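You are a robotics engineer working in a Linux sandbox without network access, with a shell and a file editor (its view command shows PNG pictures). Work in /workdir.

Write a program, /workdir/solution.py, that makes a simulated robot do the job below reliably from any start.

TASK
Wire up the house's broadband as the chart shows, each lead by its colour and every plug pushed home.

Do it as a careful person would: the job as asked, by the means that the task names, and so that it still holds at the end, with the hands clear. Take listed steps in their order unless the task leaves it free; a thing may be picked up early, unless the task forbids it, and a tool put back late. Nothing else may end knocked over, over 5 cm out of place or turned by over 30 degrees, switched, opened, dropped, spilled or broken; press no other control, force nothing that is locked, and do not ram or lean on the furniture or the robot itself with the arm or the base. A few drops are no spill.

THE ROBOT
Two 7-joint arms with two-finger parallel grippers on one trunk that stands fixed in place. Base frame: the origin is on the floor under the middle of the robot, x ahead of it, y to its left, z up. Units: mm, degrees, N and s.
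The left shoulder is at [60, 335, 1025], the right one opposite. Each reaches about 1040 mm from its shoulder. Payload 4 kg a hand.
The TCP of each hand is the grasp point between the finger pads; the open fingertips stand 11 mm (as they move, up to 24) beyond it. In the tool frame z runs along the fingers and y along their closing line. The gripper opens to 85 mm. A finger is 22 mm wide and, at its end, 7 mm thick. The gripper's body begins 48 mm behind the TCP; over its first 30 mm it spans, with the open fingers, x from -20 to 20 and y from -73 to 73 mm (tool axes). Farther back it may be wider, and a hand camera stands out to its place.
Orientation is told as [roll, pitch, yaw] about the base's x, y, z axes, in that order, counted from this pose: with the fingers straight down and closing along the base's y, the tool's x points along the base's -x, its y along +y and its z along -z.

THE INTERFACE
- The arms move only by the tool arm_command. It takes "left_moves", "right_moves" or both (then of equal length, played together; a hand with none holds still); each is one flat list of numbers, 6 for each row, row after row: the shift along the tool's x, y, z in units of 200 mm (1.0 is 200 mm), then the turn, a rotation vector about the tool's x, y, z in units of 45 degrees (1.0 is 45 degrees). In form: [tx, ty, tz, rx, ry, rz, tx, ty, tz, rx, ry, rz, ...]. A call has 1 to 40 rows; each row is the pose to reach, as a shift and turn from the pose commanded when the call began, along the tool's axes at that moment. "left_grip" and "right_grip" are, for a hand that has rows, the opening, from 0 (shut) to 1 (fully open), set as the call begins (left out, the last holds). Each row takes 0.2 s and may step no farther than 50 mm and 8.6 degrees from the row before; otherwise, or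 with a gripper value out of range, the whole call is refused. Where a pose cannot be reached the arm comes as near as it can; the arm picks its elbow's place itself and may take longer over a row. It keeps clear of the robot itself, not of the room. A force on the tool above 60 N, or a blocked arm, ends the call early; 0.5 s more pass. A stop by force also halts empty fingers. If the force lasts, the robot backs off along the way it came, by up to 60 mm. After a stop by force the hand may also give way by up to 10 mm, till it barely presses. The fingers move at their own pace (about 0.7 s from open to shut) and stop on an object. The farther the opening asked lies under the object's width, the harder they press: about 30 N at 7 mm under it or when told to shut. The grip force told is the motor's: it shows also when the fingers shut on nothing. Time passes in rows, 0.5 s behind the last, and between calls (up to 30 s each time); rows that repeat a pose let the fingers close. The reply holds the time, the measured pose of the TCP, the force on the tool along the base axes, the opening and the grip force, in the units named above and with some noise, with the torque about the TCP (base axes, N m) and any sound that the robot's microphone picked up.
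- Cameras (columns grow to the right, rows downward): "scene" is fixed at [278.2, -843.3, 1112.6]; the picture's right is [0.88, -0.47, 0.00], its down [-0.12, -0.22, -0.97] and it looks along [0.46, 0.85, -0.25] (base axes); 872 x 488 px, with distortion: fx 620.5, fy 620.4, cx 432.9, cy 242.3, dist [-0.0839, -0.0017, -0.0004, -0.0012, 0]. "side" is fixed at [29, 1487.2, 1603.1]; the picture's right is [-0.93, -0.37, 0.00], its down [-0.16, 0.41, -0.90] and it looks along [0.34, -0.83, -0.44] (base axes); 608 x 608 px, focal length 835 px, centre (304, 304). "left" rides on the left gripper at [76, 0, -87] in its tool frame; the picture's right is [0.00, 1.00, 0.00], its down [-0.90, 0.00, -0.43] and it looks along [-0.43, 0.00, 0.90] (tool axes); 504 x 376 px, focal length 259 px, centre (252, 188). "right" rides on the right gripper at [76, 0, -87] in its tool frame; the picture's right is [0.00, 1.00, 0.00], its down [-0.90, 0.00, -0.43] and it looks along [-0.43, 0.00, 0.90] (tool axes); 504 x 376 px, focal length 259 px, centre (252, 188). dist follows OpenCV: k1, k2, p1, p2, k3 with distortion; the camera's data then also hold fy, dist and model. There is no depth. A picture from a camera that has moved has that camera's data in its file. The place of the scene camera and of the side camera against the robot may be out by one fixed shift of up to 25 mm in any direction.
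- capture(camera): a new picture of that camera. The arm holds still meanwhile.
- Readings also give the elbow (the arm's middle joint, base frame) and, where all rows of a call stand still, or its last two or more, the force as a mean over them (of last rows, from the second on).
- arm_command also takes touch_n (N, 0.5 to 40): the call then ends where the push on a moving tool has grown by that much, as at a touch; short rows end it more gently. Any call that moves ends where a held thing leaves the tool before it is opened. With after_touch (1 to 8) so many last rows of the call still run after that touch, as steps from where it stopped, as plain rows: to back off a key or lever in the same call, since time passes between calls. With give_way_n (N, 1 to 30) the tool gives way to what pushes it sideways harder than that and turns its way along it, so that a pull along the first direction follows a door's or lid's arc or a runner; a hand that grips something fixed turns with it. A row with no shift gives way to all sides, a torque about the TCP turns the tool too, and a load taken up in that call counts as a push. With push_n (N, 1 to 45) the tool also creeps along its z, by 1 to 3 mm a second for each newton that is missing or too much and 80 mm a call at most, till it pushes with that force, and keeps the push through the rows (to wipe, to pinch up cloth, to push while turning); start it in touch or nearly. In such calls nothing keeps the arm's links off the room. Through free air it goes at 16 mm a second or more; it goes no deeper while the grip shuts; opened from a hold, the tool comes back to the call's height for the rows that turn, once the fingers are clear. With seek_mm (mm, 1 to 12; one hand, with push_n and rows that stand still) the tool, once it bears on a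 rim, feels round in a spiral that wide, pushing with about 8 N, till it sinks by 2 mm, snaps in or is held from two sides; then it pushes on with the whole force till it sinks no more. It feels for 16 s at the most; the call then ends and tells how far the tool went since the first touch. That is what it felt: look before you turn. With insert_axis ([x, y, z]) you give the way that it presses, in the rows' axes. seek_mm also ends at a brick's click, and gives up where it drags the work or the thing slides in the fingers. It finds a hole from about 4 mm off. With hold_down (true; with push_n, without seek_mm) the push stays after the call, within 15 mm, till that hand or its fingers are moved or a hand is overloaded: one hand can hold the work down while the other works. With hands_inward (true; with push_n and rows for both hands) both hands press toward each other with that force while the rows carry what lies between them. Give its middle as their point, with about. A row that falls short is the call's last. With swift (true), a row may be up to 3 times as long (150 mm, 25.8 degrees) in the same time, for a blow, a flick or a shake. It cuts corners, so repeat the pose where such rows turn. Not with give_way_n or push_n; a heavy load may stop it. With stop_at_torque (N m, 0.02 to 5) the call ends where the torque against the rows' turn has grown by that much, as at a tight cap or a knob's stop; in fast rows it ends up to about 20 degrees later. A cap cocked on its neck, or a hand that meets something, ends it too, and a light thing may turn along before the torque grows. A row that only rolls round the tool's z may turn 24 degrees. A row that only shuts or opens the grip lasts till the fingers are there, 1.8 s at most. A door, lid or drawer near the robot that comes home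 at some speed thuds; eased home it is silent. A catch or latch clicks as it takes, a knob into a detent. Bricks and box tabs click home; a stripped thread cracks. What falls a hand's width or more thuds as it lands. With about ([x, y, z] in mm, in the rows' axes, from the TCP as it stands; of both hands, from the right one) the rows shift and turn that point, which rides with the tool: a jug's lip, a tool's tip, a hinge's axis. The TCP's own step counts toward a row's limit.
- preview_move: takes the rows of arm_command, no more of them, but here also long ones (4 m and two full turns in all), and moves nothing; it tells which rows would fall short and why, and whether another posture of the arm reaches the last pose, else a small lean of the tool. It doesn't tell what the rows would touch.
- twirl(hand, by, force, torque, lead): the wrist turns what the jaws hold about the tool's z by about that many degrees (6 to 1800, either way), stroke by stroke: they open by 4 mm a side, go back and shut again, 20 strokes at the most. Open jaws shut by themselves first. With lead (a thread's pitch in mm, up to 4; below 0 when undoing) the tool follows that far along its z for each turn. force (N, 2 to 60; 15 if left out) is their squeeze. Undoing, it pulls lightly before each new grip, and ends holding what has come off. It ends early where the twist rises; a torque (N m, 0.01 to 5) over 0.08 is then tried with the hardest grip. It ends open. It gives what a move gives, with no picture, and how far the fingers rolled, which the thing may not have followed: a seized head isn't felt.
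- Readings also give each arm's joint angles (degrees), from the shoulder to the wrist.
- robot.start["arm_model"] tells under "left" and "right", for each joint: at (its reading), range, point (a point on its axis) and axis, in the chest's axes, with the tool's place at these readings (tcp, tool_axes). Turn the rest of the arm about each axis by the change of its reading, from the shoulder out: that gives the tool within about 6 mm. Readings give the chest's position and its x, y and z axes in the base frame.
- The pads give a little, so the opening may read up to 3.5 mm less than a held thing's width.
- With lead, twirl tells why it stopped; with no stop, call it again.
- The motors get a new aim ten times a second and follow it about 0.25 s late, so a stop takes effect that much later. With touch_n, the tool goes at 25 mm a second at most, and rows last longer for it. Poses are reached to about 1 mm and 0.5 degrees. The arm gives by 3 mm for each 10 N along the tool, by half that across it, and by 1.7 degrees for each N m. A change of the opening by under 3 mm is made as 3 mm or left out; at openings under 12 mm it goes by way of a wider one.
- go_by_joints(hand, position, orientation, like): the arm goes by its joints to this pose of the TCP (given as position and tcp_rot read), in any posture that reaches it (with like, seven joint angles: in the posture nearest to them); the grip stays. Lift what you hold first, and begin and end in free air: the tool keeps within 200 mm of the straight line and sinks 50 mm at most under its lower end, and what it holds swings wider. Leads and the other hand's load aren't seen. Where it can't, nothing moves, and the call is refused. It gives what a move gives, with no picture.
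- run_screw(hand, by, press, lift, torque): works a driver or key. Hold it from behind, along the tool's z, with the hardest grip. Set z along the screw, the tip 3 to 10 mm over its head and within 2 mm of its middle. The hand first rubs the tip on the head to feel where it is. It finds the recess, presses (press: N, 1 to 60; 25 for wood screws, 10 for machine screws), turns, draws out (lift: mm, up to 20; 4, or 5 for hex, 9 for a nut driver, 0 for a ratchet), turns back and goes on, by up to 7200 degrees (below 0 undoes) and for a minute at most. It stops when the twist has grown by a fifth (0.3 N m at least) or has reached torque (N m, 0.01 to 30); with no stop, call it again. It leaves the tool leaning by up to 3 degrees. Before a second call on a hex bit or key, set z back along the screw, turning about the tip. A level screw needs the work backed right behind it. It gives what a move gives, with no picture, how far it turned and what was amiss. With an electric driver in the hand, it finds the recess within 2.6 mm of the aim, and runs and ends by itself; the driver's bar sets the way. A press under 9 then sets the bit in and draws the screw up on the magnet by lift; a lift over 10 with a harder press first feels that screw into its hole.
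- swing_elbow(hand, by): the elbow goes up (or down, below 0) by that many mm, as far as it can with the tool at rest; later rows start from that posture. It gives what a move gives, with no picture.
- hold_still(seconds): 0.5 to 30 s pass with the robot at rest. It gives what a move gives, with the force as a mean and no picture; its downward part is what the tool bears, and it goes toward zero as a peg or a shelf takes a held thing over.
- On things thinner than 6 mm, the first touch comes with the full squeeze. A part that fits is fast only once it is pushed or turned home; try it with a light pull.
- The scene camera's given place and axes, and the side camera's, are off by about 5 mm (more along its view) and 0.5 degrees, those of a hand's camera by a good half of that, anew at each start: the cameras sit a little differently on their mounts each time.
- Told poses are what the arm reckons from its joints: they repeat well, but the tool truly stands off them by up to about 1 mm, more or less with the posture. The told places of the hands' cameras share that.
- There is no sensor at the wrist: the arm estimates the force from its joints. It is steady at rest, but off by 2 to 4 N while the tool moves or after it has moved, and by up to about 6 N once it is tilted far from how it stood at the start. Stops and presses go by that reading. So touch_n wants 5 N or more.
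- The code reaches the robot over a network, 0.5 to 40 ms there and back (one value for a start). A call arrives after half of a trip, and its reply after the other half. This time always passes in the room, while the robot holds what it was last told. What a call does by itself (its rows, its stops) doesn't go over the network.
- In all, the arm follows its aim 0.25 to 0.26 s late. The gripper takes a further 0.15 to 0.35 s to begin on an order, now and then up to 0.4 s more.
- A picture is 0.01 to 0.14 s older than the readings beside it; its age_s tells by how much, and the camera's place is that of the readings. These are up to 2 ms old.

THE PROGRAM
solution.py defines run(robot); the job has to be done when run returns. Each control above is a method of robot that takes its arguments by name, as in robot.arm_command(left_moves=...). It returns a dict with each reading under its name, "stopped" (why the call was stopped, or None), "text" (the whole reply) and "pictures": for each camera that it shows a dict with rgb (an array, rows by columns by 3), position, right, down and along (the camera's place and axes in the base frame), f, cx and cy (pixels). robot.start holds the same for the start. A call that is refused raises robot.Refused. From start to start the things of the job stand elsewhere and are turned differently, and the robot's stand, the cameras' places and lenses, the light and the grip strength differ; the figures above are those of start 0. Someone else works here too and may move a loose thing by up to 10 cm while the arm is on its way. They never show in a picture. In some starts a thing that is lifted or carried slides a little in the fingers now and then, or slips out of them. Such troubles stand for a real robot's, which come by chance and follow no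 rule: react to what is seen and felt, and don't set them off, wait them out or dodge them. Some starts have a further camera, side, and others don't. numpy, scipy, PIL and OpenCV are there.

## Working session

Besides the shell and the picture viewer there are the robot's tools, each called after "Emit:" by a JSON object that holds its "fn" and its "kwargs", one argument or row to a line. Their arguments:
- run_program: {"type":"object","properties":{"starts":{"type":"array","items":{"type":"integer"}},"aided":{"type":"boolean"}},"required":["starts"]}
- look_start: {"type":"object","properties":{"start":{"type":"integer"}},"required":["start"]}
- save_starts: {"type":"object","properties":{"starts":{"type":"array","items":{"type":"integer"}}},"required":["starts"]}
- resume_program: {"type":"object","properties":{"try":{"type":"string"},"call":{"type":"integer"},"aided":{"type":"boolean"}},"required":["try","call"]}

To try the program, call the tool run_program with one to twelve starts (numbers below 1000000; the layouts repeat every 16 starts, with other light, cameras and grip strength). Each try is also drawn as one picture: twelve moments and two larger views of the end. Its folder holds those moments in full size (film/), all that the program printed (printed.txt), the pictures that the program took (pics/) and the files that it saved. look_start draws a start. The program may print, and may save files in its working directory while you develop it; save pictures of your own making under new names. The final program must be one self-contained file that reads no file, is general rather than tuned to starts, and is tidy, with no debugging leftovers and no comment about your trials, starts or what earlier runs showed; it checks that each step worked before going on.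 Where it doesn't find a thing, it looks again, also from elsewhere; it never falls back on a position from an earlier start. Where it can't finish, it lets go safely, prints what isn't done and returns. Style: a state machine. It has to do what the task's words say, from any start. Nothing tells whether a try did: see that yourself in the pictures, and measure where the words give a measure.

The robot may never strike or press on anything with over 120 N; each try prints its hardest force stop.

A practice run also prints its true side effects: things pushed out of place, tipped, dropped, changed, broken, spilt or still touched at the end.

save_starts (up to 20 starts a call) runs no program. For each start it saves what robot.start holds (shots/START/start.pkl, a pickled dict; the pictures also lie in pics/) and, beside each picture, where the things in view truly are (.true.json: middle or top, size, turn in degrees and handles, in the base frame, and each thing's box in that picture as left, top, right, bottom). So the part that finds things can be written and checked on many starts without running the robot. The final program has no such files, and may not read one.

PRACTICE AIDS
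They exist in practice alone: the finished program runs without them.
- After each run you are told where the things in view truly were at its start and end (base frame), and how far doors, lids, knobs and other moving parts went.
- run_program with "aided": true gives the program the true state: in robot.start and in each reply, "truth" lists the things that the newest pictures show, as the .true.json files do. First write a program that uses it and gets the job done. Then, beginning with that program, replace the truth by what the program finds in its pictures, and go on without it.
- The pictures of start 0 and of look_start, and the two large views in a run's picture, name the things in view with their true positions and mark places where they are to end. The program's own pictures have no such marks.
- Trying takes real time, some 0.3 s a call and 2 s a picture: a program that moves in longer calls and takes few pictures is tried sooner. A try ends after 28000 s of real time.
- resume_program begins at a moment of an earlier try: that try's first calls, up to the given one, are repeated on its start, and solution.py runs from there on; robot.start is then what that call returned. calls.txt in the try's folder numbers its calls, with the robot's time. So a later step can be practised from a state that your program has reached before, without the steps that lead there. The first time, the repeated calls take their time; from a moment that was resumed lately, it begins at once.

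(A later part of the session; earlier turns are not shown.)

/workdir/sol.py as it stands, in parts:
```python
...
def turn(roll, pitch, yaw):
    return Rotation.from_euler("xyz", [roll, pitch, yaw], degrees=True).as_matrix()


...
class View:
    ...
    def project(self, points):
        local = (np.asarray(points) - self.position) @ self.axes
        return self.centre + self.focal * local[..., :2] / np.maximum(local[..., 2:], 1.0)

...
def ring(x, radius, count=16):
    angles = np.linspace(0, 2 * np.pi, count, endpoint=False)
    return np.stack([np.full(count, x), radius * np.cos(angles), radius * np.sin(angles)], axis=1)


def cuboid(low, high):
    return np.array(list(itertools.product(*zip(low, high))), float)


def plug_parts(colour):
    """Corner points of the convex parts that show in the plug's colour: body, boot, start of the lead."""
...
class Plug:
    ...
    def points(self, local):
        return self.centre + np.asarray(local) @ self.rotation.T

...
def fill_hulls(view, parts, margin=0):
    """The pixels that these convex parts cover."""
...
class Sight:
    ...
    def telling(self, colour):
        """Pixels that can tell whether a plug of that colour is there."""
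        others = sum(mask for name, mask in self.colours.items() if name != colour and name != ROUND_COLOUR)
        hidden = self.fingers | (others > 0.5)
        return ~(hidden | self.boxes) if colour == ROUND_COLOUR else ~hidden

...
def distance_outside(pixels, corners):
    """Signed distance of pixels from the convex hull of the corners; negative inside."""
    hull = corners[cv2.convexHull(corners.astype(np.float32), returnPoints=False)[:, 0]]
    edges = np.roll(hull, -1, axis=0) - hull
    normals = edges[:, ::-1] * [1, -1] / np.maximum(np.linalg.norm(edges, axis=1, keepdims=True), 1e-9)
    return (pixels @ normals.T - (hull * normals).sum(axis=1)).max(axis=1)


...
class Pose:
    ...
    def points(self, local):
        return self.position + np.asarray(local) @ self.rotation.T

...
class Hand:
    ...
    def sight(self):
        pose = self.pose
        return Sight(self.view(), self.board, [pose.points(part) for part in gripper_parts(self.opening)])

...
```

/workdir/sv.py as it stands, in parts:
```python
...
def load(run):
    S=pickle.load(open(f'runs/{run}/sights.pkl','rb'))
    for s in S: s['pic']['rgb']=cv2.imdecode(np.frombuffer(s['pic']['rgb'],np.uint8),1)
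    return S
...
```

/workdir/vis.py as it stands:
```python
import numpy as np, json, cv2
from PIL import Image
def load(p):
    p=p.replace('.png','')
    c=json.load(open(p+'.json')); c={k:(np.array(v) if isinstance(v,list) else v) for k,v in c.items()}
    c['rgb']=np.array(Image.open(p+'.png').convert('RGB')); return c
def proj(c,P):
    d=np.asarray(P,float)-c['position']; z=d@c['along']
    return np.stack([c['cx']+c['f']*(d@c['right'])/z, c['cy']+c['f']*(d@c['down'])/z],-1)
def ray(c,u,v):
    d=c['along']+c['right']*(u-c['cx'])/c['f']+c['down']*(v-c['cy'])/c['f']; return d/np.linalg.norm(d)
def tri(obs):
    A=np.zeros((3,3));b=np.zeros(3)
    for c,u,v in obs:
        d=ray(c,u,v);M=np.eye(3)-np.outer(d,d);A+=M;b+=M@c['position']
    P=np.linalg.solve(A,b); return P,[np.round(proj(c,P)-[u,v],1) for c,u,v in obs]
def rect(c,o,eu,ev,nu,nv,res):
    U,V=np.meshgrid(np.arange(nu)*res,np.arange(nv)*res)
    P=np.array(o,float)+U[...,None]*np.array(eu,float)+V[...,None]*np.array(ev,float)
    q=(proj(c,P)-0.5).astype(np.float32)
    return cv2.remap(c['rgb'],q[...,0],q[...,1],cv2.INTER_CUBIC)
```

```bash
cd /workdir && cat src/p6_job.py src/dev.py build.sh
```

```text
SETBACKS_PER_LEAD = 12
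MOST_STEPS = 900
MOST_PUSH = 50.0
# Where to try next, as (left, up), while a plug's nose meets the socket's rim.
PROBES = ((0, 0), (0, 1.5), (0, -1.5), (1.5, 0), (-1.5, 0), (0, 3), (0, -3))


class State(Enum):
    """Each state is the Job method of the same name, which returns the next state."""
    READY = auto()
    CALIBRATE = auto()
    READ_CHART = auto()
    SURVEY = auto()
    PLAN = auto()
    INSPECT = auto()
    GRASP = auto()
    CARRY = auto()
    INSERT = auto()
    SET_DOWN = auto()
    RELEASE = auto()
    RECOVER = auto()
    VERIFY = auto()
    FINISH = auto()
    DONE = auto()


class Job:
    def __init__(self, robot):
        self.robot = robot
        self.hands = [Hand(robot, "right"), Hand(robot, "left")]
        self.hand = self.hands[0]
        self.wiring = None          # colour -> its two sockets
        self.seated = set()         # sockets whose plug is home
        self.setbacks = Counter()   # by colour
        self.buried = set()         # colours seen under another lead
        self.lead = None            # the colour being worked on
        self.sights, self.plugs = [], []
        self.plug = self.mate = self.socket = self.grasp_plan = self.held = None
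        self.must_stage = False
        self.roll_way = 1

    def run(self):
        state = State.READY
        for _ in range(MOST_STEPS):
            try:
                state = getattr(self, state.name.lower())()
            except (Setback, self.robot.Refused) as setback:
                print(f"{state.name.lower()} ({self.lead}): {setback}")
                state = self.after_setback(state)
            if state is State.DONE:
                return
        self.finish()

    def after_setback(self, state):
        self.setbacks[self.lead] += 1
        if state is State.FINISH:
            return State.DONE
        if self.wiring is None:
            return state if self.setbacks[None] < 4 else State.FINISH
        if state in (State.SET_DOWN, State.RECOVER):
            self.held = None
        return State.RECOVER if sum(self.setbacks.values()) < 4 * SETBACKS_PER_LEAD + 4 else State.FINISH

    def open_sockets(self, colour):
        return [socket for socket in self.wiring[colour] if socket not in self.seated]

    def hand_for(self, colour):
        return self.hands[int(SOCKET_OFFSETS[self.wiring[colour]].mean() > 0)]

    def rise(self, hand):
        """The pose straight above the hand from which it clears the boxes."""
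        table = hand.board.table if hand.board else TABLE_GUESS
        return hand.pose.shifted(max(table + SAFE_HEIGHT - hand.pose.position[2], 0.0) * UP)

    def use(self, hand):
        """Work with this hand, the other waiting at its home."""
        for other in self.hands:
            if other is not hand and np.linalg.norm(other.pose.position - other.home.position) > 30:
                other.move(self.rise(other), other.home, within=30)
        self.hand = hand
        return hand

    def ready(self):
        for hand in self.hands:
            hand.take_posture()
        return State.CALIBRATE

    def calibrate(self):
        """Each hand finds the board, then sees its sockets from all sides to learn how its camera sits."""
        for hand in self.hands:
            side = self.use(hand).side
            for x, y, z, pitch in ((560, 60, 950, -25), (520, 0, 980, -25), (580, 130, 940, -35), (480, 60, 1000, -15)):
                hand.move(Pose(np.array([x, y * side, z], float), 0, pitch), opening=FULL_OPENING, within=30)
                view = hand.view()
                hand.board, hand.sightings = find_board(view), []
                if hand.board and hand.learn_board(view, 5) >= 3:
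                    break
            else:
                raise Setback(f"the {hand.name} camera doesn't find the sockets")
            for offset, distance, yaw, pitch, lean in ((40, 170, 0, -45, 0), (30, 190, 35, -20, 0), (120, 190, -35, -20, 0),
                                                       (150, 200, 0, -12, 20), (140, 190, 0, -25, -20)):
                poses = (looking(hand.board.place(0, (offset + out) * side, SOCKET_HEIGHT), distance, yaw * side, pitch, lean * side)
                         for out in (0, 40, 80, 120))
                for pose in itertools.islice(filter(hand.reaches, poses), 1):
                    hand.move(pose, within=30)
                    hand.learn_board(hand.view(), 7)
            if len(hand.sightings) < 15:
                raise Setback(f"the {hand.name} camera saw too few sockets")
        return State.READ_CHART

    def read_chart(self):
        for hand, (depth, offset, height, pitch) in itertools.product(
                self.hands[::-1], ((-90, 20, 215, -58), (-130, 90, 240, -55), (-60, -30, 200, -62))):
            pose = Pose(hand.board.place(depth, offset * hand.side, height), hand.board.yaw, pitch)
            self.use(hand).move(pose, within=30)
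            self.wiring = read_chart(hand.sight())
            if self.wiring:
                for colour, sockets in self.wiring.items():
                    print(f"{colour}: " + " to ".join(SOCKET_NAMES[socket] for socket in sockets))
                return State.SURVEY
        raise Setback("the chart can't be made out")

    def viewpoints(self, hand):
        """Poses that overlook the hand's half of the table: two usual ones, then further ones."""
        board, side = hand.board, hand.side
        middle = Pose(board.place(-170, 140 * side, 260), board.yaw, -8)
        further = [looking(board.place(depth, offset * side, 0), 300, yaw * side, pitch) for depth, offset, yaw, pitch in (
            (160, 400, 0, -28), (0, 520, 25, -20), (-90, 330, -50, -10), (-70, 120, -40, -12), (-90, 250, 50, -10), (-120, 0, 0, -5))]
        return [middle, hand.home] + [pose for pose in further if hand.reaches(pose)]

    def survey(self):
        """Find the loose plugs of the lead in hand, or else of all leads that the next hand serves."""
        waiting = [colour for colour in self.wiring
                   if self.open_sockets(colour) and self.setbacks[colour] < SETBACKS_PER_LEAD]
        if not waiting:
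            return State.VERIFY
        waiting.sort(key=lambda colour: (colour != self.lead, self.hand_for(colour) is not self.hand))
        own = self.hand_for(waiting[0])
        leads = waiting[:1] if self.lead in waiting else [colour for colour in waiting if self.hand_for(colour) is own]
        found = {colour: [] for colour in leads}
        for hand in sorted(self.hands, key=lambda hand: hand is not own):
            self.sights = []
            for pose in self.viewpoints(self.use(hand)):
                hand.move(self.rise(hand), pose, opening=FULL_OPENING, within=30)
                self.sights.append(hand.sight())
                low, high = hand.board.middle[:2] + [[-215, -660], [340, 660]]
                for colour in leads:
                    seen = sorted(found[colour] + find_plugs(self.sights[-1], colour, low, high), key=lambda plug: -plug.quality)
                    found[colour] = [plug for rank, plug in enumerate(seen)
                                     if all(np.linalg.norm(plug.centre - other.centre) > 20 for other in seen[:rank])]
                clear = [sum(plug.quality > 0.66 for plug in found[colour]) >= len(self.open_sockets(colour)) for colour in leads]
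                if len(self.sights) >= 2 and all(clear):
                    break
            if any(found.values()):
                self.plugs = [plug for colour in leads for plug in found[colour][:len(self.open_sockets(colour))]]
                return State.PLAN
        self.lead = leads[0]
        self.setbacks[self.lead] += 3
        raise Setback("no loose plug shows")

    def plan(self):
        """Choose a lead, the topmost or else the nearest, and then a plug and its socket."""
        board = self.hand.board

        def of(colour):
            return [plug for plug in self.plugs if plug.colour == colour]

        self.lead = min({plug.colour for plug in self.plugs}, key=lambda colour: (
            colour in self.buried, np.mean([board.local(plug.centre)[0] for plug in of(colour)])))
        side = self.hand_for(self.lead).side
        plugs = sorted(of(self.lead), key=lambda plug: side * board.local(plug.centre)[1])
        self.socket = min(self.open_sockets(self.lead), key=lambda socket: side * SOCKET_OFFSETS[socket])
        # The inner plug goes first, to the far socket, so that the lead doesn't cross itself.
        # An outer plug beside the boxes is brought forward before that, or it would be dragged against them.
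        self.must_stage = len(plugs) == 2 and board.local(plugs[1].centre)[0] > 65
        if self.must_stage:
            plugs.reverse()
        for plug, hand in itertools.product(plugs, sorted(self.hands, key=lambda hand: hand.side != side)):
            if plan_grasp(hand, plug):
                others = [other.centre for other in plugs if other is not plug]
                others += [board.socket(socket) for socket in self.wiring[self.lead] if socket in self.seated]
                self.plug, self.mate = plug, others[0] if others else None
                self.must_stage |= plug is not plugs[0] or hand.side != side
                self.use(hand)
                return State.INSPECT
        raise Setback("neither hand has room to take a plug")

    def inspect(self):
        """Look at the plug from aside and from just above it, and settle on a grasp."""
        hand, table = self.hand, self.hand.board.table
        first = plan_grasp(hand, self.plug)
        aside = [looking(self.plug.centre, 200, first.pose.yaw + swing, first.pose.pitch + dip)
                 for dip in (0, -8) for swing in (25 * hand.side, -25 * hand.side, 0)]
        start = next((pose for pose in aside if hand.fits(pose, first.opening, 12)), first.hover.shifted(70 * UP))
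        plug, sights = self.plug, []
        for pose in (start, None):
            pose = pose or (plan_grasp(hand, plug) or first).hover
            hand.move(pose.shifted(max(table + SAFE_HEIGHT - pose.position[2], 0) * UP * (not sights)), pose, opening=first.opening)
            sights.append(hand.sight())
            if len(sights) == 1:
                near = find_plugs(sights[0], self.lead, plug.centre[:2] - 25, plug.centre[:2] + 25)
                plug = min(near, key=lambda other: np.linalg.norm(other.centre - plug.centre), default=plug)
            plug = fit_plug(sights, plug, lying(table, len(sights) ** 2))
            if plug.quality < 0.6:
                raise Setback("the plug is no longer where it was seen")
        if self.lead not in self.buried and all(covered(sight, plug) for sight in sights):
            self.buried.add(self.lead)
            self.lead = None
            return State.SURVEY
        if plug.lowest() < table + 1.5 and abs(plug.pitch) < 3.5:
            plug = fit_plug(sights[1:], plug, lying_flat(table), rounds=((3.5, 0.4),))
        hemmed_in = any(crowded(sight, plug) for sight in sights)
        self.must_stage |= hemmed_in or plug.lowest() > table + 1.5 or abs(plug.pitch) > 3.5
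        self.grasp_plan = plan_grasp(hand, plug, CABLE_HEIGHT + 0.5 if hemmed_in else 1.0)
        if self.grasp_plan is None:
            raise Setback("there is no room to take the plug")
        return State.GRASP

    def grasp(self):
        hand, grasp = self.hand, self.grasp_plan
        hand.move(grasp.pose.shifted(22 * UP), stride=20, opening=grasp.opening)
        hand.move(grasp.pose, stride=5, touch_n=7, within=3)
        hand.settle(grasp.pose, 0.8)
        hand.grip(0)
        width, rounded = hand.opening, self.lead == ROUND_COLOUR
        if not 11.5 < width < (14.5 if rounded else 17.5):
            raise Setback(f"the fingers shut to {width:.1f} mm, which isn't the plug's width")
        centre = hand.pose.local(grasp.plug.centre) * [1, 0, 1]
        pitch = hand.pose.pitch - grasp.plug.pitch * (-1 if grasp.backward else 1)
        self.held = Held(self.lead, centre, pitch, grasp.backward, on_side=not rounded and width < 14.5)
        fit_to_insert = INSERTION_PITCHES[0] <= pitch <= INSERTION_PITCHES[1] and not (grasp.backward or self.held.on_side)
        return State.CARRY if fit_to_insert and not self.must_stage else State.SET_DOWN

    def bring(self, goal):
        """Lift the held plug and take it to the goal, keeping its lead before the boxes."""
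        hand, board = self.hand, self.hand.board
        here = hand.pose
        depth, offset, height = board.local(here.points(self.held.centre))
        path = [here.shifted(max(CARRY_HEIGHT - height, 0) * UP)]
        if not hand.fits(path[0].shifted(-40 * board.inward), 16, 10):
            path = [here.shifted(max(BOX_HEIGHT + 25 - height, 0) * UP)]
        if depth > -50:
            wide = np.sign(offset) * max(abs(offset), 345) if depth > 0 else offset
            corner = np.r_[board.place(-50, wide, 0)[:2], path[0].points(self.held.centre)[2]]
            path.append(placing(self.held.centre, corner, goal.yaw, goal.pitch))
        hand.move(*path, goal, stride=22, swing=6)
        self.check_grip()

    def check_grip(self):
        if self.hand.opening < 10:
            self.held = None
            raise Setback("the plug has left the fingers")

    def carry(self):
        """Bring the plug before its socket and see that it still sits in the fingers as it was taken."""
        hand, board, held = self.hand, self.hand.board, self.held
        show = placing(held.centre, board.place(-90, SOCKET_OFFSETS[self.socket], CARRY_HEIGHT), board.yaw, -2)
        self.bring(show)
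        expected = held.plug(hand.pose)
        seen = measure_held(hand.sight(), expected)
        shift = hand.pose.local(seen.centre) - held.centre
        log("HELD", self.lead, shift, round(seen.pitch - expected.pitch, 1), round(seen.quality, 2))
        if seen.quality < 0.6 or np.hypot(shift[0], shift[2]) > 2.5 or abs(seen.pitch - expected.pitch) > 8:
            raise Setback("the plug has slid in the fingers")
        return State.INSERT

    def insert(self):
        hand, board, held = self.hand, self.hand.board, self.held
        nose = Plug(self.lead, None, 0).length_to_tip - BODY_HALF[0]
        seat = held.pose(board.socket(self.socket) - BODY_HALF[0] * board.inward, board.yaw)

        def short():
            return (seat.position - hand.pose.position) @ board.inward

        hand.move(seat.shifted(-(nose + 14) * board.inward + 25 * UP), seat.shifted(-(nose + 6) * board.inward), stride=15)
        for left, up in PROBES:
            before = seat.shifted(left * board.left + up * UP - (nose + 4) * board.inward)
            hand.move(before)
            hand.settle(before)
            self.check_grip()
            rest = hand.reading("force")
            hand.press((nose + 5) * board.inward, rows=8, touch_n=8)
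            log("INS", self.lead, left, up, "short", round(short(), 1))
            if hand.heard_snap or short() < nose - 3:
                break
        else:
            raise Setback("the plug doesn't enter its socket")
        for _ in range(16):
            if hand.heard_snap:
                self.seated.add(self.socket)
                log("HOME", self.lead, "short", round(short(), 1), hand.strain)
                return State.RELEASE
            if (rest - hand.reading("force")) @ board.inward > MOST_PUSH or short() < -4:
                break
            hand.press(2.5 * board.inward)
        raise Setback("the plug doesn't snap home")

    def set_down(self):
        """Lay the plug flat before the boxes, pointing at them, to be taken afresh."""
        hand, board, held = self.hand, self.hand.board, self.held
        offset = board.local(hand.pose.points(held.centre))[1]
        if abs(offset) < BOARD_HALF_LENGTH or len(self.open_sockets(self.lead)) == 1 or hand is not self.hand_for(self.lead):
            wish = SOCKET_OFFSETS[self.socket]
        else:
            wish = np.sign(offset) * np.clip(abs(offset), 360, 460)
        spot = free_spot(hand, self.sights, self.lead, wish, self.mate)
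        yaw = np.copysign(YAW_LIMIT - 5, hand.pose.yaw or 1) if held.backward else board.yaw
        goal = held.pose(spot, yaw)
        self.bring(goal.shifted(55 * UP))
        if held.on_side:
            goal = held.pose(spot, yaw, 55 * self.roll_way)
            self.roll_way *= -1
        hand.move(goal.shifted(30 * UP), stride=20)
        hand.press(-30 * UP, rows=8, touch_n=6)
        return State.RELEASE

    def release(self):
        hand = self.hand
        hand.ease()
        hand.grip(26)
        self.held = None
        back = hand.pose.rotation[:, 2]
        hand.move(hand.pose.shifted(-25 * back), stride=12, within=10)
        return State.SURVEY

    def recover(self):
        """Get clear after a setback. A plug that is still held is laid down first."""
        hand = self.hand
        hand.ease()
        if self.held and hand.opening >= 10:
            depth = hand.board.local(hand.pose.points(self.held.centre))[0]
            if -45 < depth < 0:
                hand.move(hand.pose.shifted((-45 - depth) * hand.board.inward), stride=5, within=10)
            return State.SET_DOWN
        self.held = None
        hand.grip(APPROACH_OPENING)
        hand.move(self.rise(hand), stride=20, within=20)
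        return State.SURVEY

    def verify(self):
        """Look at every plug that was pushed home; one that isn't in its socket is done again."""
        missing = set()
        for hand in sorted(self.hands, key=lambda hand: hand is not self.hand):
            board = self.use(hand).board
            for colour, sockets in self.wiring.items():
                for socket in self.seated.intersection(sockets if self.hand_for(colour) is hand else ()):
                    target = board.socket(socket) - 35 * board.inward
                    hand.move(self.rise(hand), looking(target, 210, board.yaw, -10), opening=FULL_OPENING, within=30)
                    sight = hand.sight()
                    boot = grid(board.socket(socket), np.arange(-44.0, -27.0), board.inward, np.arange(-1.0, 1.1), board.left)
                    share = (sight.view.sample(sight.colours[colour], boot) > 0.4).mean()
                    log("VERIFY", colour, socket, round(share, 2))
                    if share < 0.6:
                        print(f"no {colour} plug shows in {SOCKET_NAMES[socket]}")
                        missing.add(socket)
                        self.setbacks[colour] += 2
        self.seated -= missing
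        return State.SURVEY if missing else State.FINISH

    def finish(self):
        for colour, sockets in (self.wiring or {}).items():
            for socket in self.open_sockets(colour):
                print(f"not done: the {colour} plug isn't home in {SOCKET_NAMES[socket]}")
        if not self.wiring:
            print("not done: nothing is wired, as the board or the chart couldn't be made out")
        elif len(self.seated) == len(SOCKET_NAMES):
            print("all plugs are home")
        for hand in self.hands:
            if hand.opening < 20:
                hand.ease()
                hand.grip(APPROACH_OPENING)
            hand.move(self.rise(hand), hand.home, within=60)
        return State.DONE


def run(robot):
    Job(robot).run()


# ---------------- development logging ----------------
import pickle, time as _time, traceback
np.set_printoptions(suppress=True, precision=1, linewidth=200)
_LOG = open("log.txt", "w"); _S = []; _T = {}
def log(*a):
    print(*a, file=_LOG, flush=True)
_cmd = Hand.command
def _command(self, rows, opening=None, **options):
    _cmd(self, rows, opening, **options)
    _T["n"] = _T.get("n", 0) + 1
    r = self.reply; p = self.pose
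    heard = [l for l in r["text"].split("\n") if l.startswith(("heard", "the "))]
    log(f"   [{r['time_s']}] {self.name[0]} n{len(rows)} {p.position} y{p.yaw:.1f} p{p.pitch:.1f} l{p.lean:.1f} F{self.reading('force')} w{self.opening} j{self.reading('joint angles').round().astype(int) if len(rows) > 5 else ''}",
        options or "", (r["stopped"] or "")[:90], heard or "")
Hand.command = _command
_view = Hand.view
def _v(self):
    r = self.robot.capture(camera=self.name); v = View(r["pictures"][self.name], self.mount)
    _T["truth"] = r.get("truth")
    _S.append(dict(pic={k: x for k, x in v.picture.items()}, mount=self.mount.copy(), hand=self.name, pose=(self.pose.position, *self.pose.angles), w=self.opening,
                   board=self.board and (self.board.middle, self.board.yaw), truth=r.get("truth"), state=_T.get("state"), fits=[]))
    v.dev = len(_S) - 1
    log(f"   pic#{v.dev} ({r.get('taken')})")
    return v
Hand.view = _v
_fit = fit_plug
def fit_plug(sights, plug, prior, *a, **k):
    q = _fit(sights, plug, prior, *a, **k)
    for s in sights: _S[s.view.dev]["fits"].append((q.colour, q.centre, q.yaw, q.pitch, q.roll, q.quality))
    T = [t for t in (_T.get("truth") or []) if t["name"] == q.colour + " plug"]
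    t = min(T, key=lambda t: np.linalg.norm(t["centre"] - q.centre)) if T else None
    log(f"      fit{[s.view.dev for s in sights]} {q.colour} {q.centre} y{q.yaw:.1f} p{q.pitch:.1f} r{q.roll:.1f} q{q.quality:.2f}",
        t and f"| true {t['centre']} y{wrap(t['yaw'] + 90):.0f} t{t['tilt']} h{t['foot_top_z'][1] - t['foot_top_z'][0]:.0f}")
    return q
def dump():
    for s in _S:
        if "rgb" in s["pic"] and not isinstance(s["pic"]["rgb"], bytes):
            s["pic"] = dict(s["pic"], rgb=cv2.imencode(".png", s["pic"]["rgb"])[1].tobytes())
    pickle.dump(_S, open("sights.pkl", "wb"))
if "Job" in globals():
    def _wrap(name):
        f = getattr(Job, name)
        def g(self):
            _T["state"] = name; log(f"STATE {name} (call {_T.get('calls', 0)})", (self.lead, self.socket, self.plug.centre, round(self.plug.yaw), "stage" if self.must_stage else "") if name in ("inspect", "grasp") else "")
            try:
                return f(self)
            except Setback as e:
                log("SETBACK", e); raise
        g.__name__ = name
        setattr(Job, name, g)
    for _n in State:
        if _n is not State.DONE: _wrap(_n.name.lower())
    _run = run
    def run(robot):
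        t = _time.time()
        for m in ("arm_command", "capture", "go_by_joints"):
            def _c(f=getattr(robot, m)):
                def g(*a, **k):
                    _T["calls"] = _T.get("calls", 0) + 1
                    return f(*a, **k)
                return g
            try: setattr(robot, m, _c())
            except Exception as e: log("no count", e)
        try: _run(robot)
        except Exception: log(traceback.format_exc()); raise
        finally: dump(); log("real", _time.time() - t)
#!/bin/bash
cd /workdir; cat src/p*.py > sol.py; cp sol.py solution.py
for f in "$@"; do cat src/$f.py >> solution.py; done
python3 -m py_compile solution.py
```

```bash
cd /workdir && ls shots shots/0 shots/0/pics runs runs/008_start2 | head -100; cat mont.py sv.py lg.sh seg.sh; python3 - <<'E'
import json,glob
for s in range(16):
    d={}
    for f in glob.glob(f'shots/{s}/pics/*.true.json'):
        j=json.load(open(f))
        if s==0 and not d: print(json.dumps(j)[:1500])
        L=j if isinstance(j,list) else j.get('things',j)
        for t in L:
            if 'plug' in t['name']: d[(t['name'],tuple(round(x) for x in t['centre']))]=t
    print(s,' | '.join(f"{k[0][:3]} {k[1]} {(t['yaw']+90+180)%360-180:.0f}/{t['tilt']}" for k,t in sorted(d.items())))
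E
```

```text
runs:
002_start0
003_start0
004_start0
005_start0
005_start5
006_start1
006_start10
006_start12
006_start13
006_start14
006_start3
006_start5
006_start6
006_start7
006_start9
007_start12
007_start2
007_start6
007_start7
008_start2
008_start3
008_start7

runs/008_start2:
calls.txt
film
film.png
log.txt
pics
printed.txt
sights.pkl
solution.py

shots:
0
1
10
11
12
13
14
15
2
3
4
5
6
7
8
9

shots/0:
pics
start.pkl

shots/0/pics:
000_left.json
000_left.png
000_left.true.json
000_right.json
000_right.png
000_right.true.json
000_scene.json
000_scene.png
000_scene.true.json
000_side.json
000_side.png
000_side.true.json
import sys
from PIL import Image, ImageDraw
def mont(files,out,cols=3,scale=1.0,crop=None):
    ims=[]
    for f in files:
        i=Image.open(f).convert('RGB')
        if crop: i=i.crop(crop)
        if scale!=1: i=i.resize((int(i.size[0]*scale),int(i.size[1]*scale)),Image.LANCZOS)
        ImageDraw.Draw(i).text((3,3),f.split('/')[-1],fill=(255,0,0)); ims.append(i)
    W=max(i.size[0] for i in ims);H=max(i.size[1] for i in ims)
    rows=(len(ims)+cols-1)//cols
    m=Image.new('RGB',(cols*W,rows*H))
    for k,i in enumerate(ims): m.paste(i,((k%cols)*W,(k//cols)*H))
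    m.save(out)
if __name__=='__main__':
    crop=None
    a=sys.argv[1:]
    if a[0].startswith('crop='): crop=tuple(map(int,a[0][5:].split(','))); a=a[1:]
    mont(a[3:],a[0],int(a[1]),float(a[2]),crop)
"""view sights of a run: sv.py run out cols zoom [crop=l,t,r,b] idx..."""
import sys,pickle
from tu import *
def load(run):
    S=pickle.load(open(f'runs/{run}/sights.pkl','rb'))
    for s in S: s['pic']['rgb']=cv2.imdecode(np.frombuffer(s['pic']['rgb'],np.uint8),1)
    return S
def sight(s,mount=None):
    pose=Pose(s['pose'][0],s['pose'][1],s['pose'][3],s['pose'][2])
    b=Board(*s['board']) if s['board'] else Board(np.array([680,0,788.]),0)
    return Sight(View(s['pic'],s['mount'] if mount is None else mount),b,[pose.points(q) for q in gripper_parts(s['w'])]),pose
if __name__=='__main__':
    a=sys.argv[1:]; run,out,cols,z=a[0],a[1],int(a[2]),float(a[3]); a=a[4:]; crop=None; fits=True
    if a[0].startswith('crop='): crop=list(map(int,a[0][5:].split(','))); a=a[1:]
    if a[0]=='raw': fits=False; a=a[1:]
    S=load(run); ims=[]
    for i in map(int,a):
        s=S[i]; si,_=sight(s)
        im=draw(si,[Plug(*f) for f in s['fits']] if fits else [],z,False)
        if crop: im=im[int(crop[1]*z):int(crop[3]*z),int(crop[0]*z):int(crop[2]*z)]
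        im=np.ascontiguousarray(im[::-1,::-1]); cv2.putText(im,f"{i} {s['state'] or ''}",(3,12),0,.45,(255,0,0),1); ims.append(im)
    tile(ims,cols,out)
#!/bin/bash
# brief log
grep -E "^(STATE (grasp|set_down|recover)|SETBACK|HELD|INS|HOME|VERIFY|real|Traceback|NOTE)" runs/$1/log.txt | sed -e 's/np.float64//g; s/array//g; s/stopped in row/row/; s/the force on the tool changed.*/touch/' | cut -c1-${2:-130}
#!/bin/bash
# seg.sh run fromcall tocall : detailed log between the states at these calls
awk -v a=$2 -v b=$3 '/^STATE/{match($0,/call [0-9]+/); n=substr($0,RSTART+5,RLENGTH-5)+0} n>=a&&n<b' runs/$1/log.txt | sed -e 's/np.float64//g; s/array//g; s/stopped in row/row/; s/the force on the tool changed[^[]*/touch/; s/ j\[[^]]*\]//; s/ j / /; s/  */ /g' | grep -v "pic#" | uniq | cut -c1-${4:-150}
{"time_s": 0.0, "things": [{"name": "yellow lead", "centre": [571.0, 457.0, 760.0], "corners": [[486.0, 445.0, 766.0], [670.0, 449.0, 752.0], [657.0, 497.0, 748.0], [486.0, 445.0, 766.0]], "top_z": 792.0, "box": [181, 433, 288, 464]}, {"name": "yellow plug", "centre": [680.0, 505.0, 748.0], "size": [16.0, 13.0, 53.0], "yaw": -157.0, "tilt": 90, "foot_top_z": [740.0, 756.0], "box": [150, 448, 182, 460]}, {"name": "yellow plug", "centre": [694.0, 447.0, 749.0], "size": [16.0, 13.0, 53.0], "yaw": -5.0, "tilt": 84, "foot_top_z": [739.0, 760.0], "box": [163, 427, 189, 440]}, {"name": "black lead", "centre": [643.0, 387.0, 743.0], "corners": [[726.0, 331.0, 746.0], [743.0, 386.0, 746.0], [572.0, 424.0, 742.0], [562.0, 393.0, 742.0]], "top_z": 746.0, "box": [169, 397, 259, 447]}, {"name": "black plug", "centre": [765.0, 380.0, 746.0], "size": [13.0, 13.0, 50.0], "yaw": -106.0, "tilt": 90, "foot_top_z": [740.0, 753.0], "box": [151, 401, 170, 413]}, {"name": "black plug", "centre": [747.0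, 325.0, 746.0], "size": [13.0, 13.0, 50.0], "yaw": -107.0, "tilt": 90, "foot_top_z": [740.0, 753.0], "box": [174, 388, 193, 400]}, {"name": "blue lead", "centre": [729.0, -376.0, 743.0], "corners": [[817.0, -424.0, 746.0], [829.0, -367.0, 746.0], [666.0, -335.0, 742.0], [656.0, -387.0, 742.0]], "top_z": 746.0, "box": [326, 257, 353, 273]}, {"name": "blue plug", "centre": [853.0, -372.0, 746.0], "size": [16.0, 13.0, 53.0], "yaw": -102.0, "tilt": 90, "foot_top_z": [740.0, 753.0], "box": [270, 250, 280,
0 bla (747, 325, 746) -17/90 | bla (765, 380, 746) -16/90 | blu (841, -429, 746) -12/90 | blu (853, -372, 746) -12/90 | gre (633, -284, 746) 0/90 | gre (633, -226, 746) 0/90 | yel (680, 505, 748) -67/90 | yel (694, 447, 749) 85/84
1 bla (785, 391, 746) -13/90 | bla (798, 447, 746) -13/90 | blu (821, -395, 746) 31/90 | blu (851, -445, 746) 31/90 | gre (779, -279, 746) 24/90 | gre (803, -333, 746) 24/90 | yel (662, 406, 746) -25/90 | yel (687, 458, 746) -25/90
2 bla (747, 294, 746) 32/90 | bla (778, 245, 746) 32/90 | blu (826, -525, 746) 34/90 | blu (858, -574, 746) 34/90 | gre (712, -443, 746) 3/90 | gre (714, -501, 746) 2/90 | yel (715, 417, 746) 16/90 | yel (731, 361, 746) 16/90
3 bla (742, 317, 746) -9/90 | bla (751, 374, 746) -9/90 | blu (838, -402, 746) -9/90 | blu (847, -345, 746) -9/90 | gre (685, -329, 746) 3/90 | gre (688, -387, 746) 3/90 | yel (852, 387, 746) -19/90 | yel (871, 442, 746) -19/90
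4 bla (753, 330, 746) -12/90 | bla (765, 387, 746) -12/90 | blu (824, -419, 746) 11/90 | blu (835, -476, 746) 11/90 | gre (879, -281, 746) 17/90 | gre (896, -336, 746) 17/90 | yel (674, 500, 746) 9/90 | yel (682, 443, 746) 9/90
5 bla (721, 325, 746) -11/90 | bla (731, 382, 747) -11/88 | blu (859, -457, 746) 2/90 | blu (861, -515, 746) 2/90 | gre (699, -312, 746) 11/90 | gre (710, -369, 746) 11/90 | yel (831, 490, 746) 36/90 | yel (865, 443, 746) 36/90
6 bla (649, 278, 746) -36/90 | bla (684, 325, 746) -36/90 | blu (863, -384, 746) 16/90 | blu (878, -440, 746) 16/90 | gre (730, -380, 746) 4/90 | gre (733, -437, 747) 3/87 | yel (864, 309, 746) 34/90 | yel (897, 261, 746) 34/90
7 bla (626, 370, 746) 17/90 | bla (643, 315, 746) 17/90 | blu (841, -304, 746) 28/90 | blu (868, -356, 746) 28/90 | gre (685, -343, 746) 5/90 | gre (690, -401, 746) 5/90 | yel (857, 382, 746) 32/90 | yel (888, 333, 746) 32/90
8 bla (781, 383, 746) 32/90 | bla (812, 334, 746) 32/90 | blu (637, -497, 746) -29/90 | blu (665, -447, 746) -29/90 | gre (684, -363, 746) -4/90 | gre (688, -305, 746) -4/90 | yel (803, 442, 746) -17/90 | yel (820, 497, 746) -17/90
9 bla (714, 330, 746) -37/90 | bla (746, 372, 746) -35/90 | blu (684, -507, 746) -8/90 | blu (692, -449, 746) -8/90 | gre (799, -416, 746) -3/90 | gre (802, -358, 746) -3/90 | yel (679, 473, 747) -2/86 | yel (691, 517, 746) -11/90
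10 bla (779, 417, 746) 11/90 | bla (790, 360, 746) 11/90 | blu (634, -360, 746) -6/90 | blu (640, -302, 746) -6/90 | gre (859, -303, 746) -24/90 | gre (882, -250, 746) -24/90 | yel (630, 524, 746) 39/90 | yel (667, 479, 746) 39/90
11 bla (816, 263, 746) -35/90 | bla (849, 311, 746) -35/90 | blu (881, -447, 746) 16/90 | blu (897, -502, 746) 16/90 | gre (717, -496, 746) -12/90 | gre (729, -439, 746) -12/90 | yel (751, 405, 746) 18/90 | yel (769, 350, 746) 18/90
12 bla (614, 223, 746) -38/90 | bla (649, 268, 746) -38/90 | blu (879, -360, 746) 35/90 | blu (913, -407, 746) 35/90 | gre (675, -415, 746) -31/90 | gre (705, -365, 746) -31/90 | yel (773, 422, 746) -1/90 | yel (774, 480, 746) -1/90
13 bla (734, 428, 746) 9/90 | bla (743, 371, 746) 9/90 | blu (756, -479, 746) -18/90 | blu (774, -424, 746) -18/90 | gre (831, -307, 746) -33/90 | gre (863, -258, 746) -33/90 | yel (834, 512, 746) -33/90 | yel (865, 561, 746) -33/90
14 bla (683, 386, 747) 36/90 | bla (717, 339, 746) 36/90 | blu (845, -445, 746) 38/90 | blu (880, -491, 746) 38/90 | gre (662, -374, 746) -1/90 | gre (664, -316, 746) -1/90 | yel (872, 487, 746) 34/90 | yel (905, 439, 746) 34/90
15 bla (738, 313, 746) -11/90 | bla (749, 370, 746) -11/90 | blu (867, -380, 746) 1/90 | blu (868, -438, 746) 1/90 | gre (626, -271, 746) 0/90 | gre (626, -213, 746) 0/90 | yel (761, 416, 746) -14/90 | yel (775, 472, 746) -14/90
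```

View /workdir/runs/008_start2/film.png

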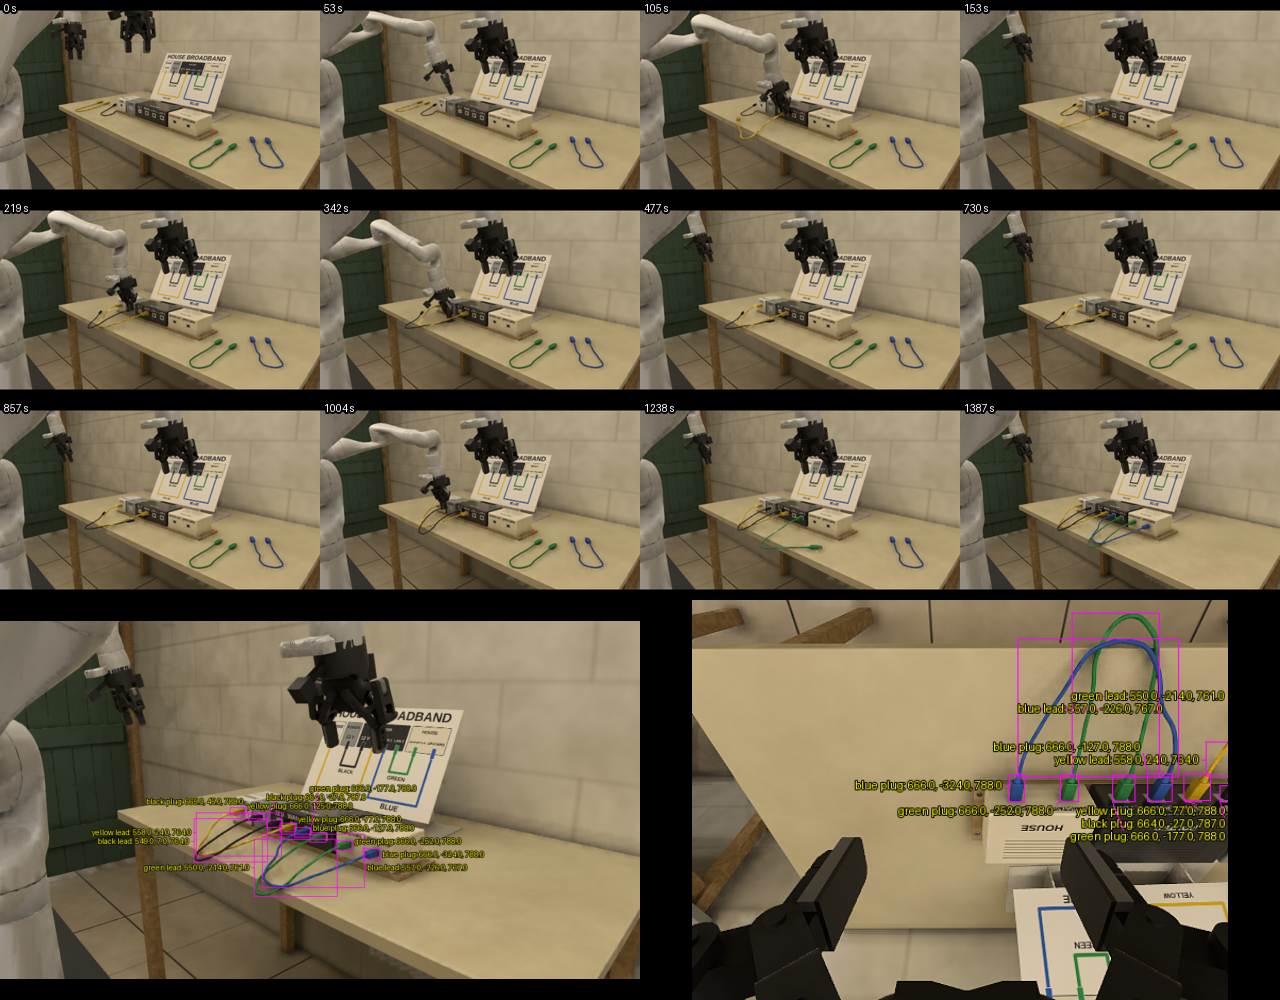

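```bash
cd /workdir && ./lg.sh 008_start2 | head -90; cat t_dim.py; cat tu.py; ls view | head -50
```

```text
STATE grasp (call 37) ('yellow', 3, ([728.4, 361.2, 745.4]), 17, '')
HELD yellow [-0.  -0.2 -0. ] -0.0 0.96
INS yellow 0 0 short 9.5
INS yellow 0 1.5 short 9.7
INS yellow 0 -1.5 short 11.7
INS yellow 1.5 0 short 7.2
HOME yellow short 0.5 [10.8  0.4 -0.6]
STATE grasp (call 75) ('yellow', 0, ([532.8, 116.6, 746.1]), 61, '')
HELD yellow [ 0.1 -0.3  0.1] -0.4 0.94
INS yellow 0 0 short 9.0
INS yellow 0 1.5 short 6.1
HOME yellow short 0.2 [ 9.1  0.1 -0.2]
STATE grasp (call 108) ('black', 2, ([747.2, 294.4, 745.5]), 32, 'stage')
STATE set_down (call 114) 
STATE grasp (call 127) ('black', 2, ([673.7, 244.3, 745.6]), 14, 'stage')
STATE set_down (call 130) 
STATE grasp (call 144) ('black', 2, ([633.2, 179.6, 745.5]), -1, 'stage')
STATE set_down (call 148) 
STATE grasp (call 161) ('black', 2, ([631.5, -20. , 745.6]), 341, 'stage')
STATE set_down (call 164) 
STATE grasp (call 178) ('black', 2, ([631.7, -19.4, 745.5]), 343, 'stage')
STATE set_down (call 184) 
STATE grasp (call 197) ('black', 2, ([632.6, -18.8, 745.5]), 344, 'stage')
STATE set_down (call 200) 
STATE grasp (call 214) ('black', 2, ([631.9, -19.6, 745.6]), 343, 'stage')
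STATE set_down (call 217) 
STATE grasp (call 231) ('black', 2, ([632.1, -19. , 745.5]), 344, 'stage')
STATE set_down (call 234) 
STATE grasp (call 248) ('black', 2, ([631.9, -19.3, 745.5]), 344, 'stage')
STATE set_down (call 251) 
STATE grasp (call 265) ('black', 2, ([631.9, -19.7, 745.6]), 345, 'stage')
STATE set_down (call 268) 
STATE grasp (call 282) ('black', 2, ([630.7, -17.3, 745.6]), 346, 'stage')
STATE set_down (call 287) 
STATE grasp (call 300) ('black', 2, ([631.5, -18.3, 745.6]), 345, 'stage')
STATE set_down (call 303) 
STATE grasp (call 316) ('black', 2, ([631. , -18.5, 745.5]), 346, 'stage')
STATE set_down (call 319) 
STATE grasp (call 333) ('black', 2, ([631.3, -18.7, 745.5]), 346, 'stage')
STATE set_down (call 338) 
STATE grasp (call 351) ('black', 2, ([630.7, -18.2, 745.5]), 347, 'stage')
STATE set_down (call 357) 
STATE grasp (call 371) ('black', 2, ([630.2, -18.3, 745.6]), 346, 'stage')
STATE set_down (call 374) 
STATE grasp (call 388) ('black', 2, ([631.5, -18.4, 745.4]), 347, 'stage')
STATE set_down (call 391) 
STATE grasp (call 405) ('black', 2, ([632. , -17.9, 745.5]), 347, 'stage')
STATE set_down (call 409) 
STATE grasp (call 423) ('black', 2, ([629.7, -19.6, 745.5]), 346, 'stage')
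STATE set_down (call 426) 
STATE grasp (call 439) ('black', 2, ([632.6, -18.7, 745.6]), 347, 'stage')
STATE set_down (call 442) 
STATE grasp (call 456) ('black', 2, ([631.6, -19.1, 745.5]), 347, 'stage')
STATE set_down (call 459) 
STATE grasp (call 473) ('black', 2, ([631.8, -18.2, 745.4]), 348, 'stage')
STATE set_down (call 476) 
STATE grasp (call 489) ('black', 2, ([630.6, -17.9, 745.6]), 347, 'stage')
STATE set_down (call 492) 
STATE grasp (call 506) ('black', 2, ([631.4, -18.7, 745.5]), 347, 'stage')
STATE set_down (call 509) 
STATE grasp (call 523) ('black', 2, ([632.5, -18.7, 745.5]), 348, 'stage')
STATE set_down (call 527) 
STATE grasp (call 540) ('black', 2, ([631.1, -18.6, 745.5]), 348, 'stage')
STATE set_down (call 545) 
STATE grasp (call 559) ('black', 2, ([632.6, -19.3, 745.4]), 348, 'stage')
STATE set_down (call 563) 
STATE grasp (call 576) ('black', 2, ([630.7, -18.2, 745.5]), 348, 'stage')
STATE set_down (call 579) 
STATE grasp (call 593) ('black', 2, ([631.6, -17.9, 745.4]), 349, 'stage')
STATE set_down (call 597) 
STATE grasp (call 611) ('black', 2, ([631.7, -18.7, 745.5]), 348, 'stage')
STATE set_down (call 616) 
STATE grasp (call 630) ('black', 2, ([631.3, -18.1, 745.5]), 348, '')
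HELD black [0.5 0.1 0.3] -3.0 0.96
INS black 0 0 short 3.9
HOME black short -0.2 [5.9 0.2 0. ]
STATE grasp (call 657) ('black', 1, ([600.3, 173.7, 745.6]), 40, 'stage')
STATE set_down (call 661) 
STATE grasp (call 674) ('black', 1, ([636.5,  34.1, 745.4]), 363, 'stage')
STATE set_down (call 680) 
STATE grasp (call 694) ('black', 1, ([604.2, 171.1, 745.6]), 39, 'stage')
STATE set_down (call 697) 
STATE grasp (call 711) ('black', 1, ([636.6,  33.7, 745.4]), 3, 'stage')
STATE set_down (call 714) 
STATE grasp (call 728) ('black', 1, ([602. , 169.2, 745.7]), 39, 'stage')
STATE set_down (call 731) 
STATE grasp (call 745) ('black', 1, ([637.1,  33.9, 745.4]), 362, 'stage')
STATE set_down (call 749) 
STATE grasp (call 762) ('black', 1, ([604.8, 170. , 745.6]), 39, 'stage')
STATE set_down (call 765) 
from sv import *
import sol,re
from scipy.optimize import least_squares
rows=[]
for r in (7,2,3):
    S=load(f'008_start{r}'); seen=set()
    for i,s in enumerate(S[:-1]):
        if s['state']=='inspect' and S[i+1]['state']=='inspect' and S[i+1]['fits']:
            f=S[i+1]['fits'][-1]; T=[t for t in S[i+1]['truth'] if t['name']==f[0]+' plug']; t=min(T,key=lambda t:np.linalg.norm(t['centre']-f[1]))
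            key=(f[0],tuple(np.round(np.array(t['centre'])/30)))
            if key in seen or t['foot_top_z'][1]-t['foot_top_z'][0]>13.5: continue
            seen.add(key); rows.append((r,i,s,S[i+1],Plug(*f),t))
pickle.dump(rows,open('view/rows.pkl','wb'))
for r,i,a,b,p,t in rows:
    d=(p.centre-t['centre'])@turn(0,0,p.yaw); two=[f for f in a['fits']][-1]
    print(r,i,p.colour,d,'yaw',round(wrap(p.yaw-t['yaw']-90),1),'2view dz',round(two[1][2]-b['board'][0][2]+41.5,1),'p',round(two[3],1),'r',round(two[4],1),t['size'])
from sol import *
import vis,glob,json,time
from PIL import Image
np.set_printoptions(suppress=True,precision=1,linewidth=170)
def tool_of(c):
    M=np.stack([c['right'],c['down'],c['along']],1)
    a=np.radians(25.45); Mt=np.array([[0,1,0],[-np.cos(a),0,-np.sin(a)],[-np.sin(a),0,np.cos(a)]]).T
    R=M@Mt.T; return c['position']-R@[76.3,0,-86.5],R
def sight_of(c,b,mount,w=85):
    p,R=tool_of(c); return Sight(View(c,mount),b,[p+q@R.T for q in gripper_parts(w)])
def draw(s,plugs,z=1,hull=True):
    im=cv2.resize(s.view.rgb,None,fx=z,fy=z,interpolation=cv2.INTER_CUBIC)
    if hull:
        for m in (s.fingers,s.boxes):
            cs,_=cv2.findContours(cv2.resize(m.astype(np.uint8),None,fx=z,fy=z,interpolation=cv2.INTER_NEAREST),cv2.RETR_LIST,cv2.CHAIN_APPROX_NONE); cv2.drawContours(im,cs,-1,(0,255,255),1)
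    for p in plugs:
        for part in plug_parts(p.colour)[:2]:
            q=(s.view.project(p.points(part))+.5)*z-.5
            cv2.polylines(im,[cv2.convexHull(np.round(q*8).astype(np.int32))],True,(255,0,0),1,cv2.LINE_AA,3)
    return im
def tile(ims,cols,out):
    H=max(i.shape[0] for i in ims);W=max(i.shape[1] for i in ims); rows=(len(ims)+cols-1)//cols
    m=np.zeros((rows*H,cols*W,3),np.uint8)
    for k,i in enumerate(ims): m[(k//cols)*H:(k//cols)*H+i.shape[0],(k%cols)*W:(k%cols)*W+i.shape[1]]=i
    Image.fromarray(m).save(out)
def truth(s):
    th={}
    for f in glob.glob(f'shots/{s}/pics/*.true.json'):
        for t in json.load(open(f))['things']: th[(t['name'],tuple(t['centre']))]=t
    return list(th.values())
a.png
b.png
rows.pkl
scene0.png
scene1.png
scene2.png
scene3.png
```

```bash
cd /workdir && ./build.sh && cat > t_shape.py <<'E'
from sv import *
import sol
rows=pickle.load(open('view/rows.pkl','rb'))
print(len(rows),Counter(r[4].colour for r in rows))
def parts_of(black,s):
    L,W,H,c,r0,r1,be,bz=s
    if black:
        body=np.vstack([ring(x*side,radius,24) for side in(-1,1) for x,radius in((L,W-c),(L-c,W))])
    else:
        body=np.vstack([cuboid(-h,h) for h in np.array([L,W,H])-c+c*np.eye(3)])
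    boot=np.vstack([ring(-L,r0,12),ring(be,r1,12)])+[0,0,bz]
    lead=np.vstack([ring(be,2.3,8),ring(be-8,2.3,8)])+[0,0,bz]
    return body,boot,lead
for black in (True,False):
    R=[r for r in rows if (r[4].colour=='black')==black][:14]
    data=[]
    for r,i,a,b,p,t in R:
        ps=[]
        for s in (a,b):
            si,_=sight(s); scale=si.view.focal/np.linalg.norm(p.centre-si.view.position)
            near=fill_hulls(si.view,[p.points(np.vstack(plug_parts(p.colour)[:2]))],int(3.5*scale)+1)
            rr,cc=np.nonzero(near&si.telling(p.colour))
            ps.append((si.view,np.stack([cc,rr],1).astype(float),cv2.GaussianBlur(si.colours[p.colour],(0,0),.3)[rr,cc]))
        data.append((p,si.board.table,ps,t))
    s0=np.array([14,6.5 if black else 8,6.5,.8,4.4,2.8,-27,0])
    def err(v):
        parts=parts_of(black,v[:8]); out=[(v[:8]-s0)*.3]
        for k,(p,table,ps,t) in enumerate(data):
            x=v[9+4*k:13+4*k]
            q=Plug(p.colour,np.r_[p.centre[:2]+x[:2],table+6.5+x[3]],p.yaw+x[2]); out.append([x[3]/.15])
            for view,px,seen in ps:
                o=np.min([distance_outside(px,view.project(q.points(part))) for part in parts],axis=0)-v[8]
                out.append(.5-.5*np.tanh(o/.9)-seen)
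        return np.concatenate(out)
    v0=np.r_[s0,0,np.zeros(4*len(data))]
    e0=err(v0)
    res=least_squares(lambda d:err(v0+d-100),np.full(len(v0),100.),diff_step=3e-4,max_nfev=12); v=v0+res.x-100
    np.set_printoptions(precision=2)
    print('black' if black else 'net',v[:9],(e0**2).sum(),2*res.cost)
    for k,(p,table,ps,t) in enumerate(data):
        x=v[9+4*k:13+4*k]; d=(np.r_[p.centre[:2]+x[:2],0]-np.r_[t['centre'][:2],0])@turn(0,0,p.yaw); print('  ',p.colour,x,d[:2])
E
time python3 t_shape.py
```

```text
27 Counter({'black': 8, 'blue': 7, 'yellow': 6, 'green': 6})
black [ 14.94   6.32   6.5    0.23   5.01   2.31 -27.56  -0.22   0.08] 772.5520398340982 327.00051527041285
   black [ 0.    0.08  0.34 -0.05] [ 1.16 -0.95]
   black [0.47 0.48 0.46 0.08] [ 0.38 -0.09]
   black [0.89 0.44 0.42 0.14] [0.09 0.22]
   black [0.54 0.12 0.37 0.06] [ 0.59 -0.61]
   black [ 0.45 -0.02  0.48  0.05] [ 0.62 -0.03]
   black [-0.94  0.27 -0.02  0.14] [0.86 0.31]
   black [ 0.13  0.09  0.5  -0.06] [0.84 0.49]
   black [-0.05  0.07  0.45 -0.13] [ 0.73 -0.05]
net [ 15.34   7.74   6.52   2.07   5.09   2.27 -27.33  -0.45  -0.09] 973.9037355626003 350.6741995980118
   yellow [ 0.17  0.18  0.29 -0.05] [-0.82 -1.16]
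   yellow [-0.05  0.11  0.21  0.03] [-0.83 -1.38]
   yellow [ 0.21  0.19  0.2  -0.16] [-1.71 -0.18]
   green [-0.1  -0.11 -0.27  0.01] [-1.69 -0.52]
   green [-0.24  0.06 -0.29  0.02] [-0.62 -0.64]
   blue [-0.16 -0.27 -0.28  0.17] [-1.67 -0.13]
   yellow [-0.12  0.11  0.27  0.13] [-2.12 -0.12]
   green [ 0.03 -0.05 -0.11  0.01] [-1.01 -0.04]
   green [-0.21 -0.   -0.28  0.05] [-1.34  0.54]
   blue [-0.24 -0.29 -0.16  0.18] [-1.2  -0.62]
   blue [-0.11 -0.03 -0.05  0.06] [-1.28  0.05]
   blue [-0.14  0.01 -0.27  0.07] [-1.21  0.23]
   yellow [-0.29  0.21  0.14  0.2 ] [-2.09  0.74]
   yellow [-0.1  -0.06  0.18  0.05] [-1.41  0.52]
real	0m19.023s
user	0m22.882s
sys	0m0.698s
```

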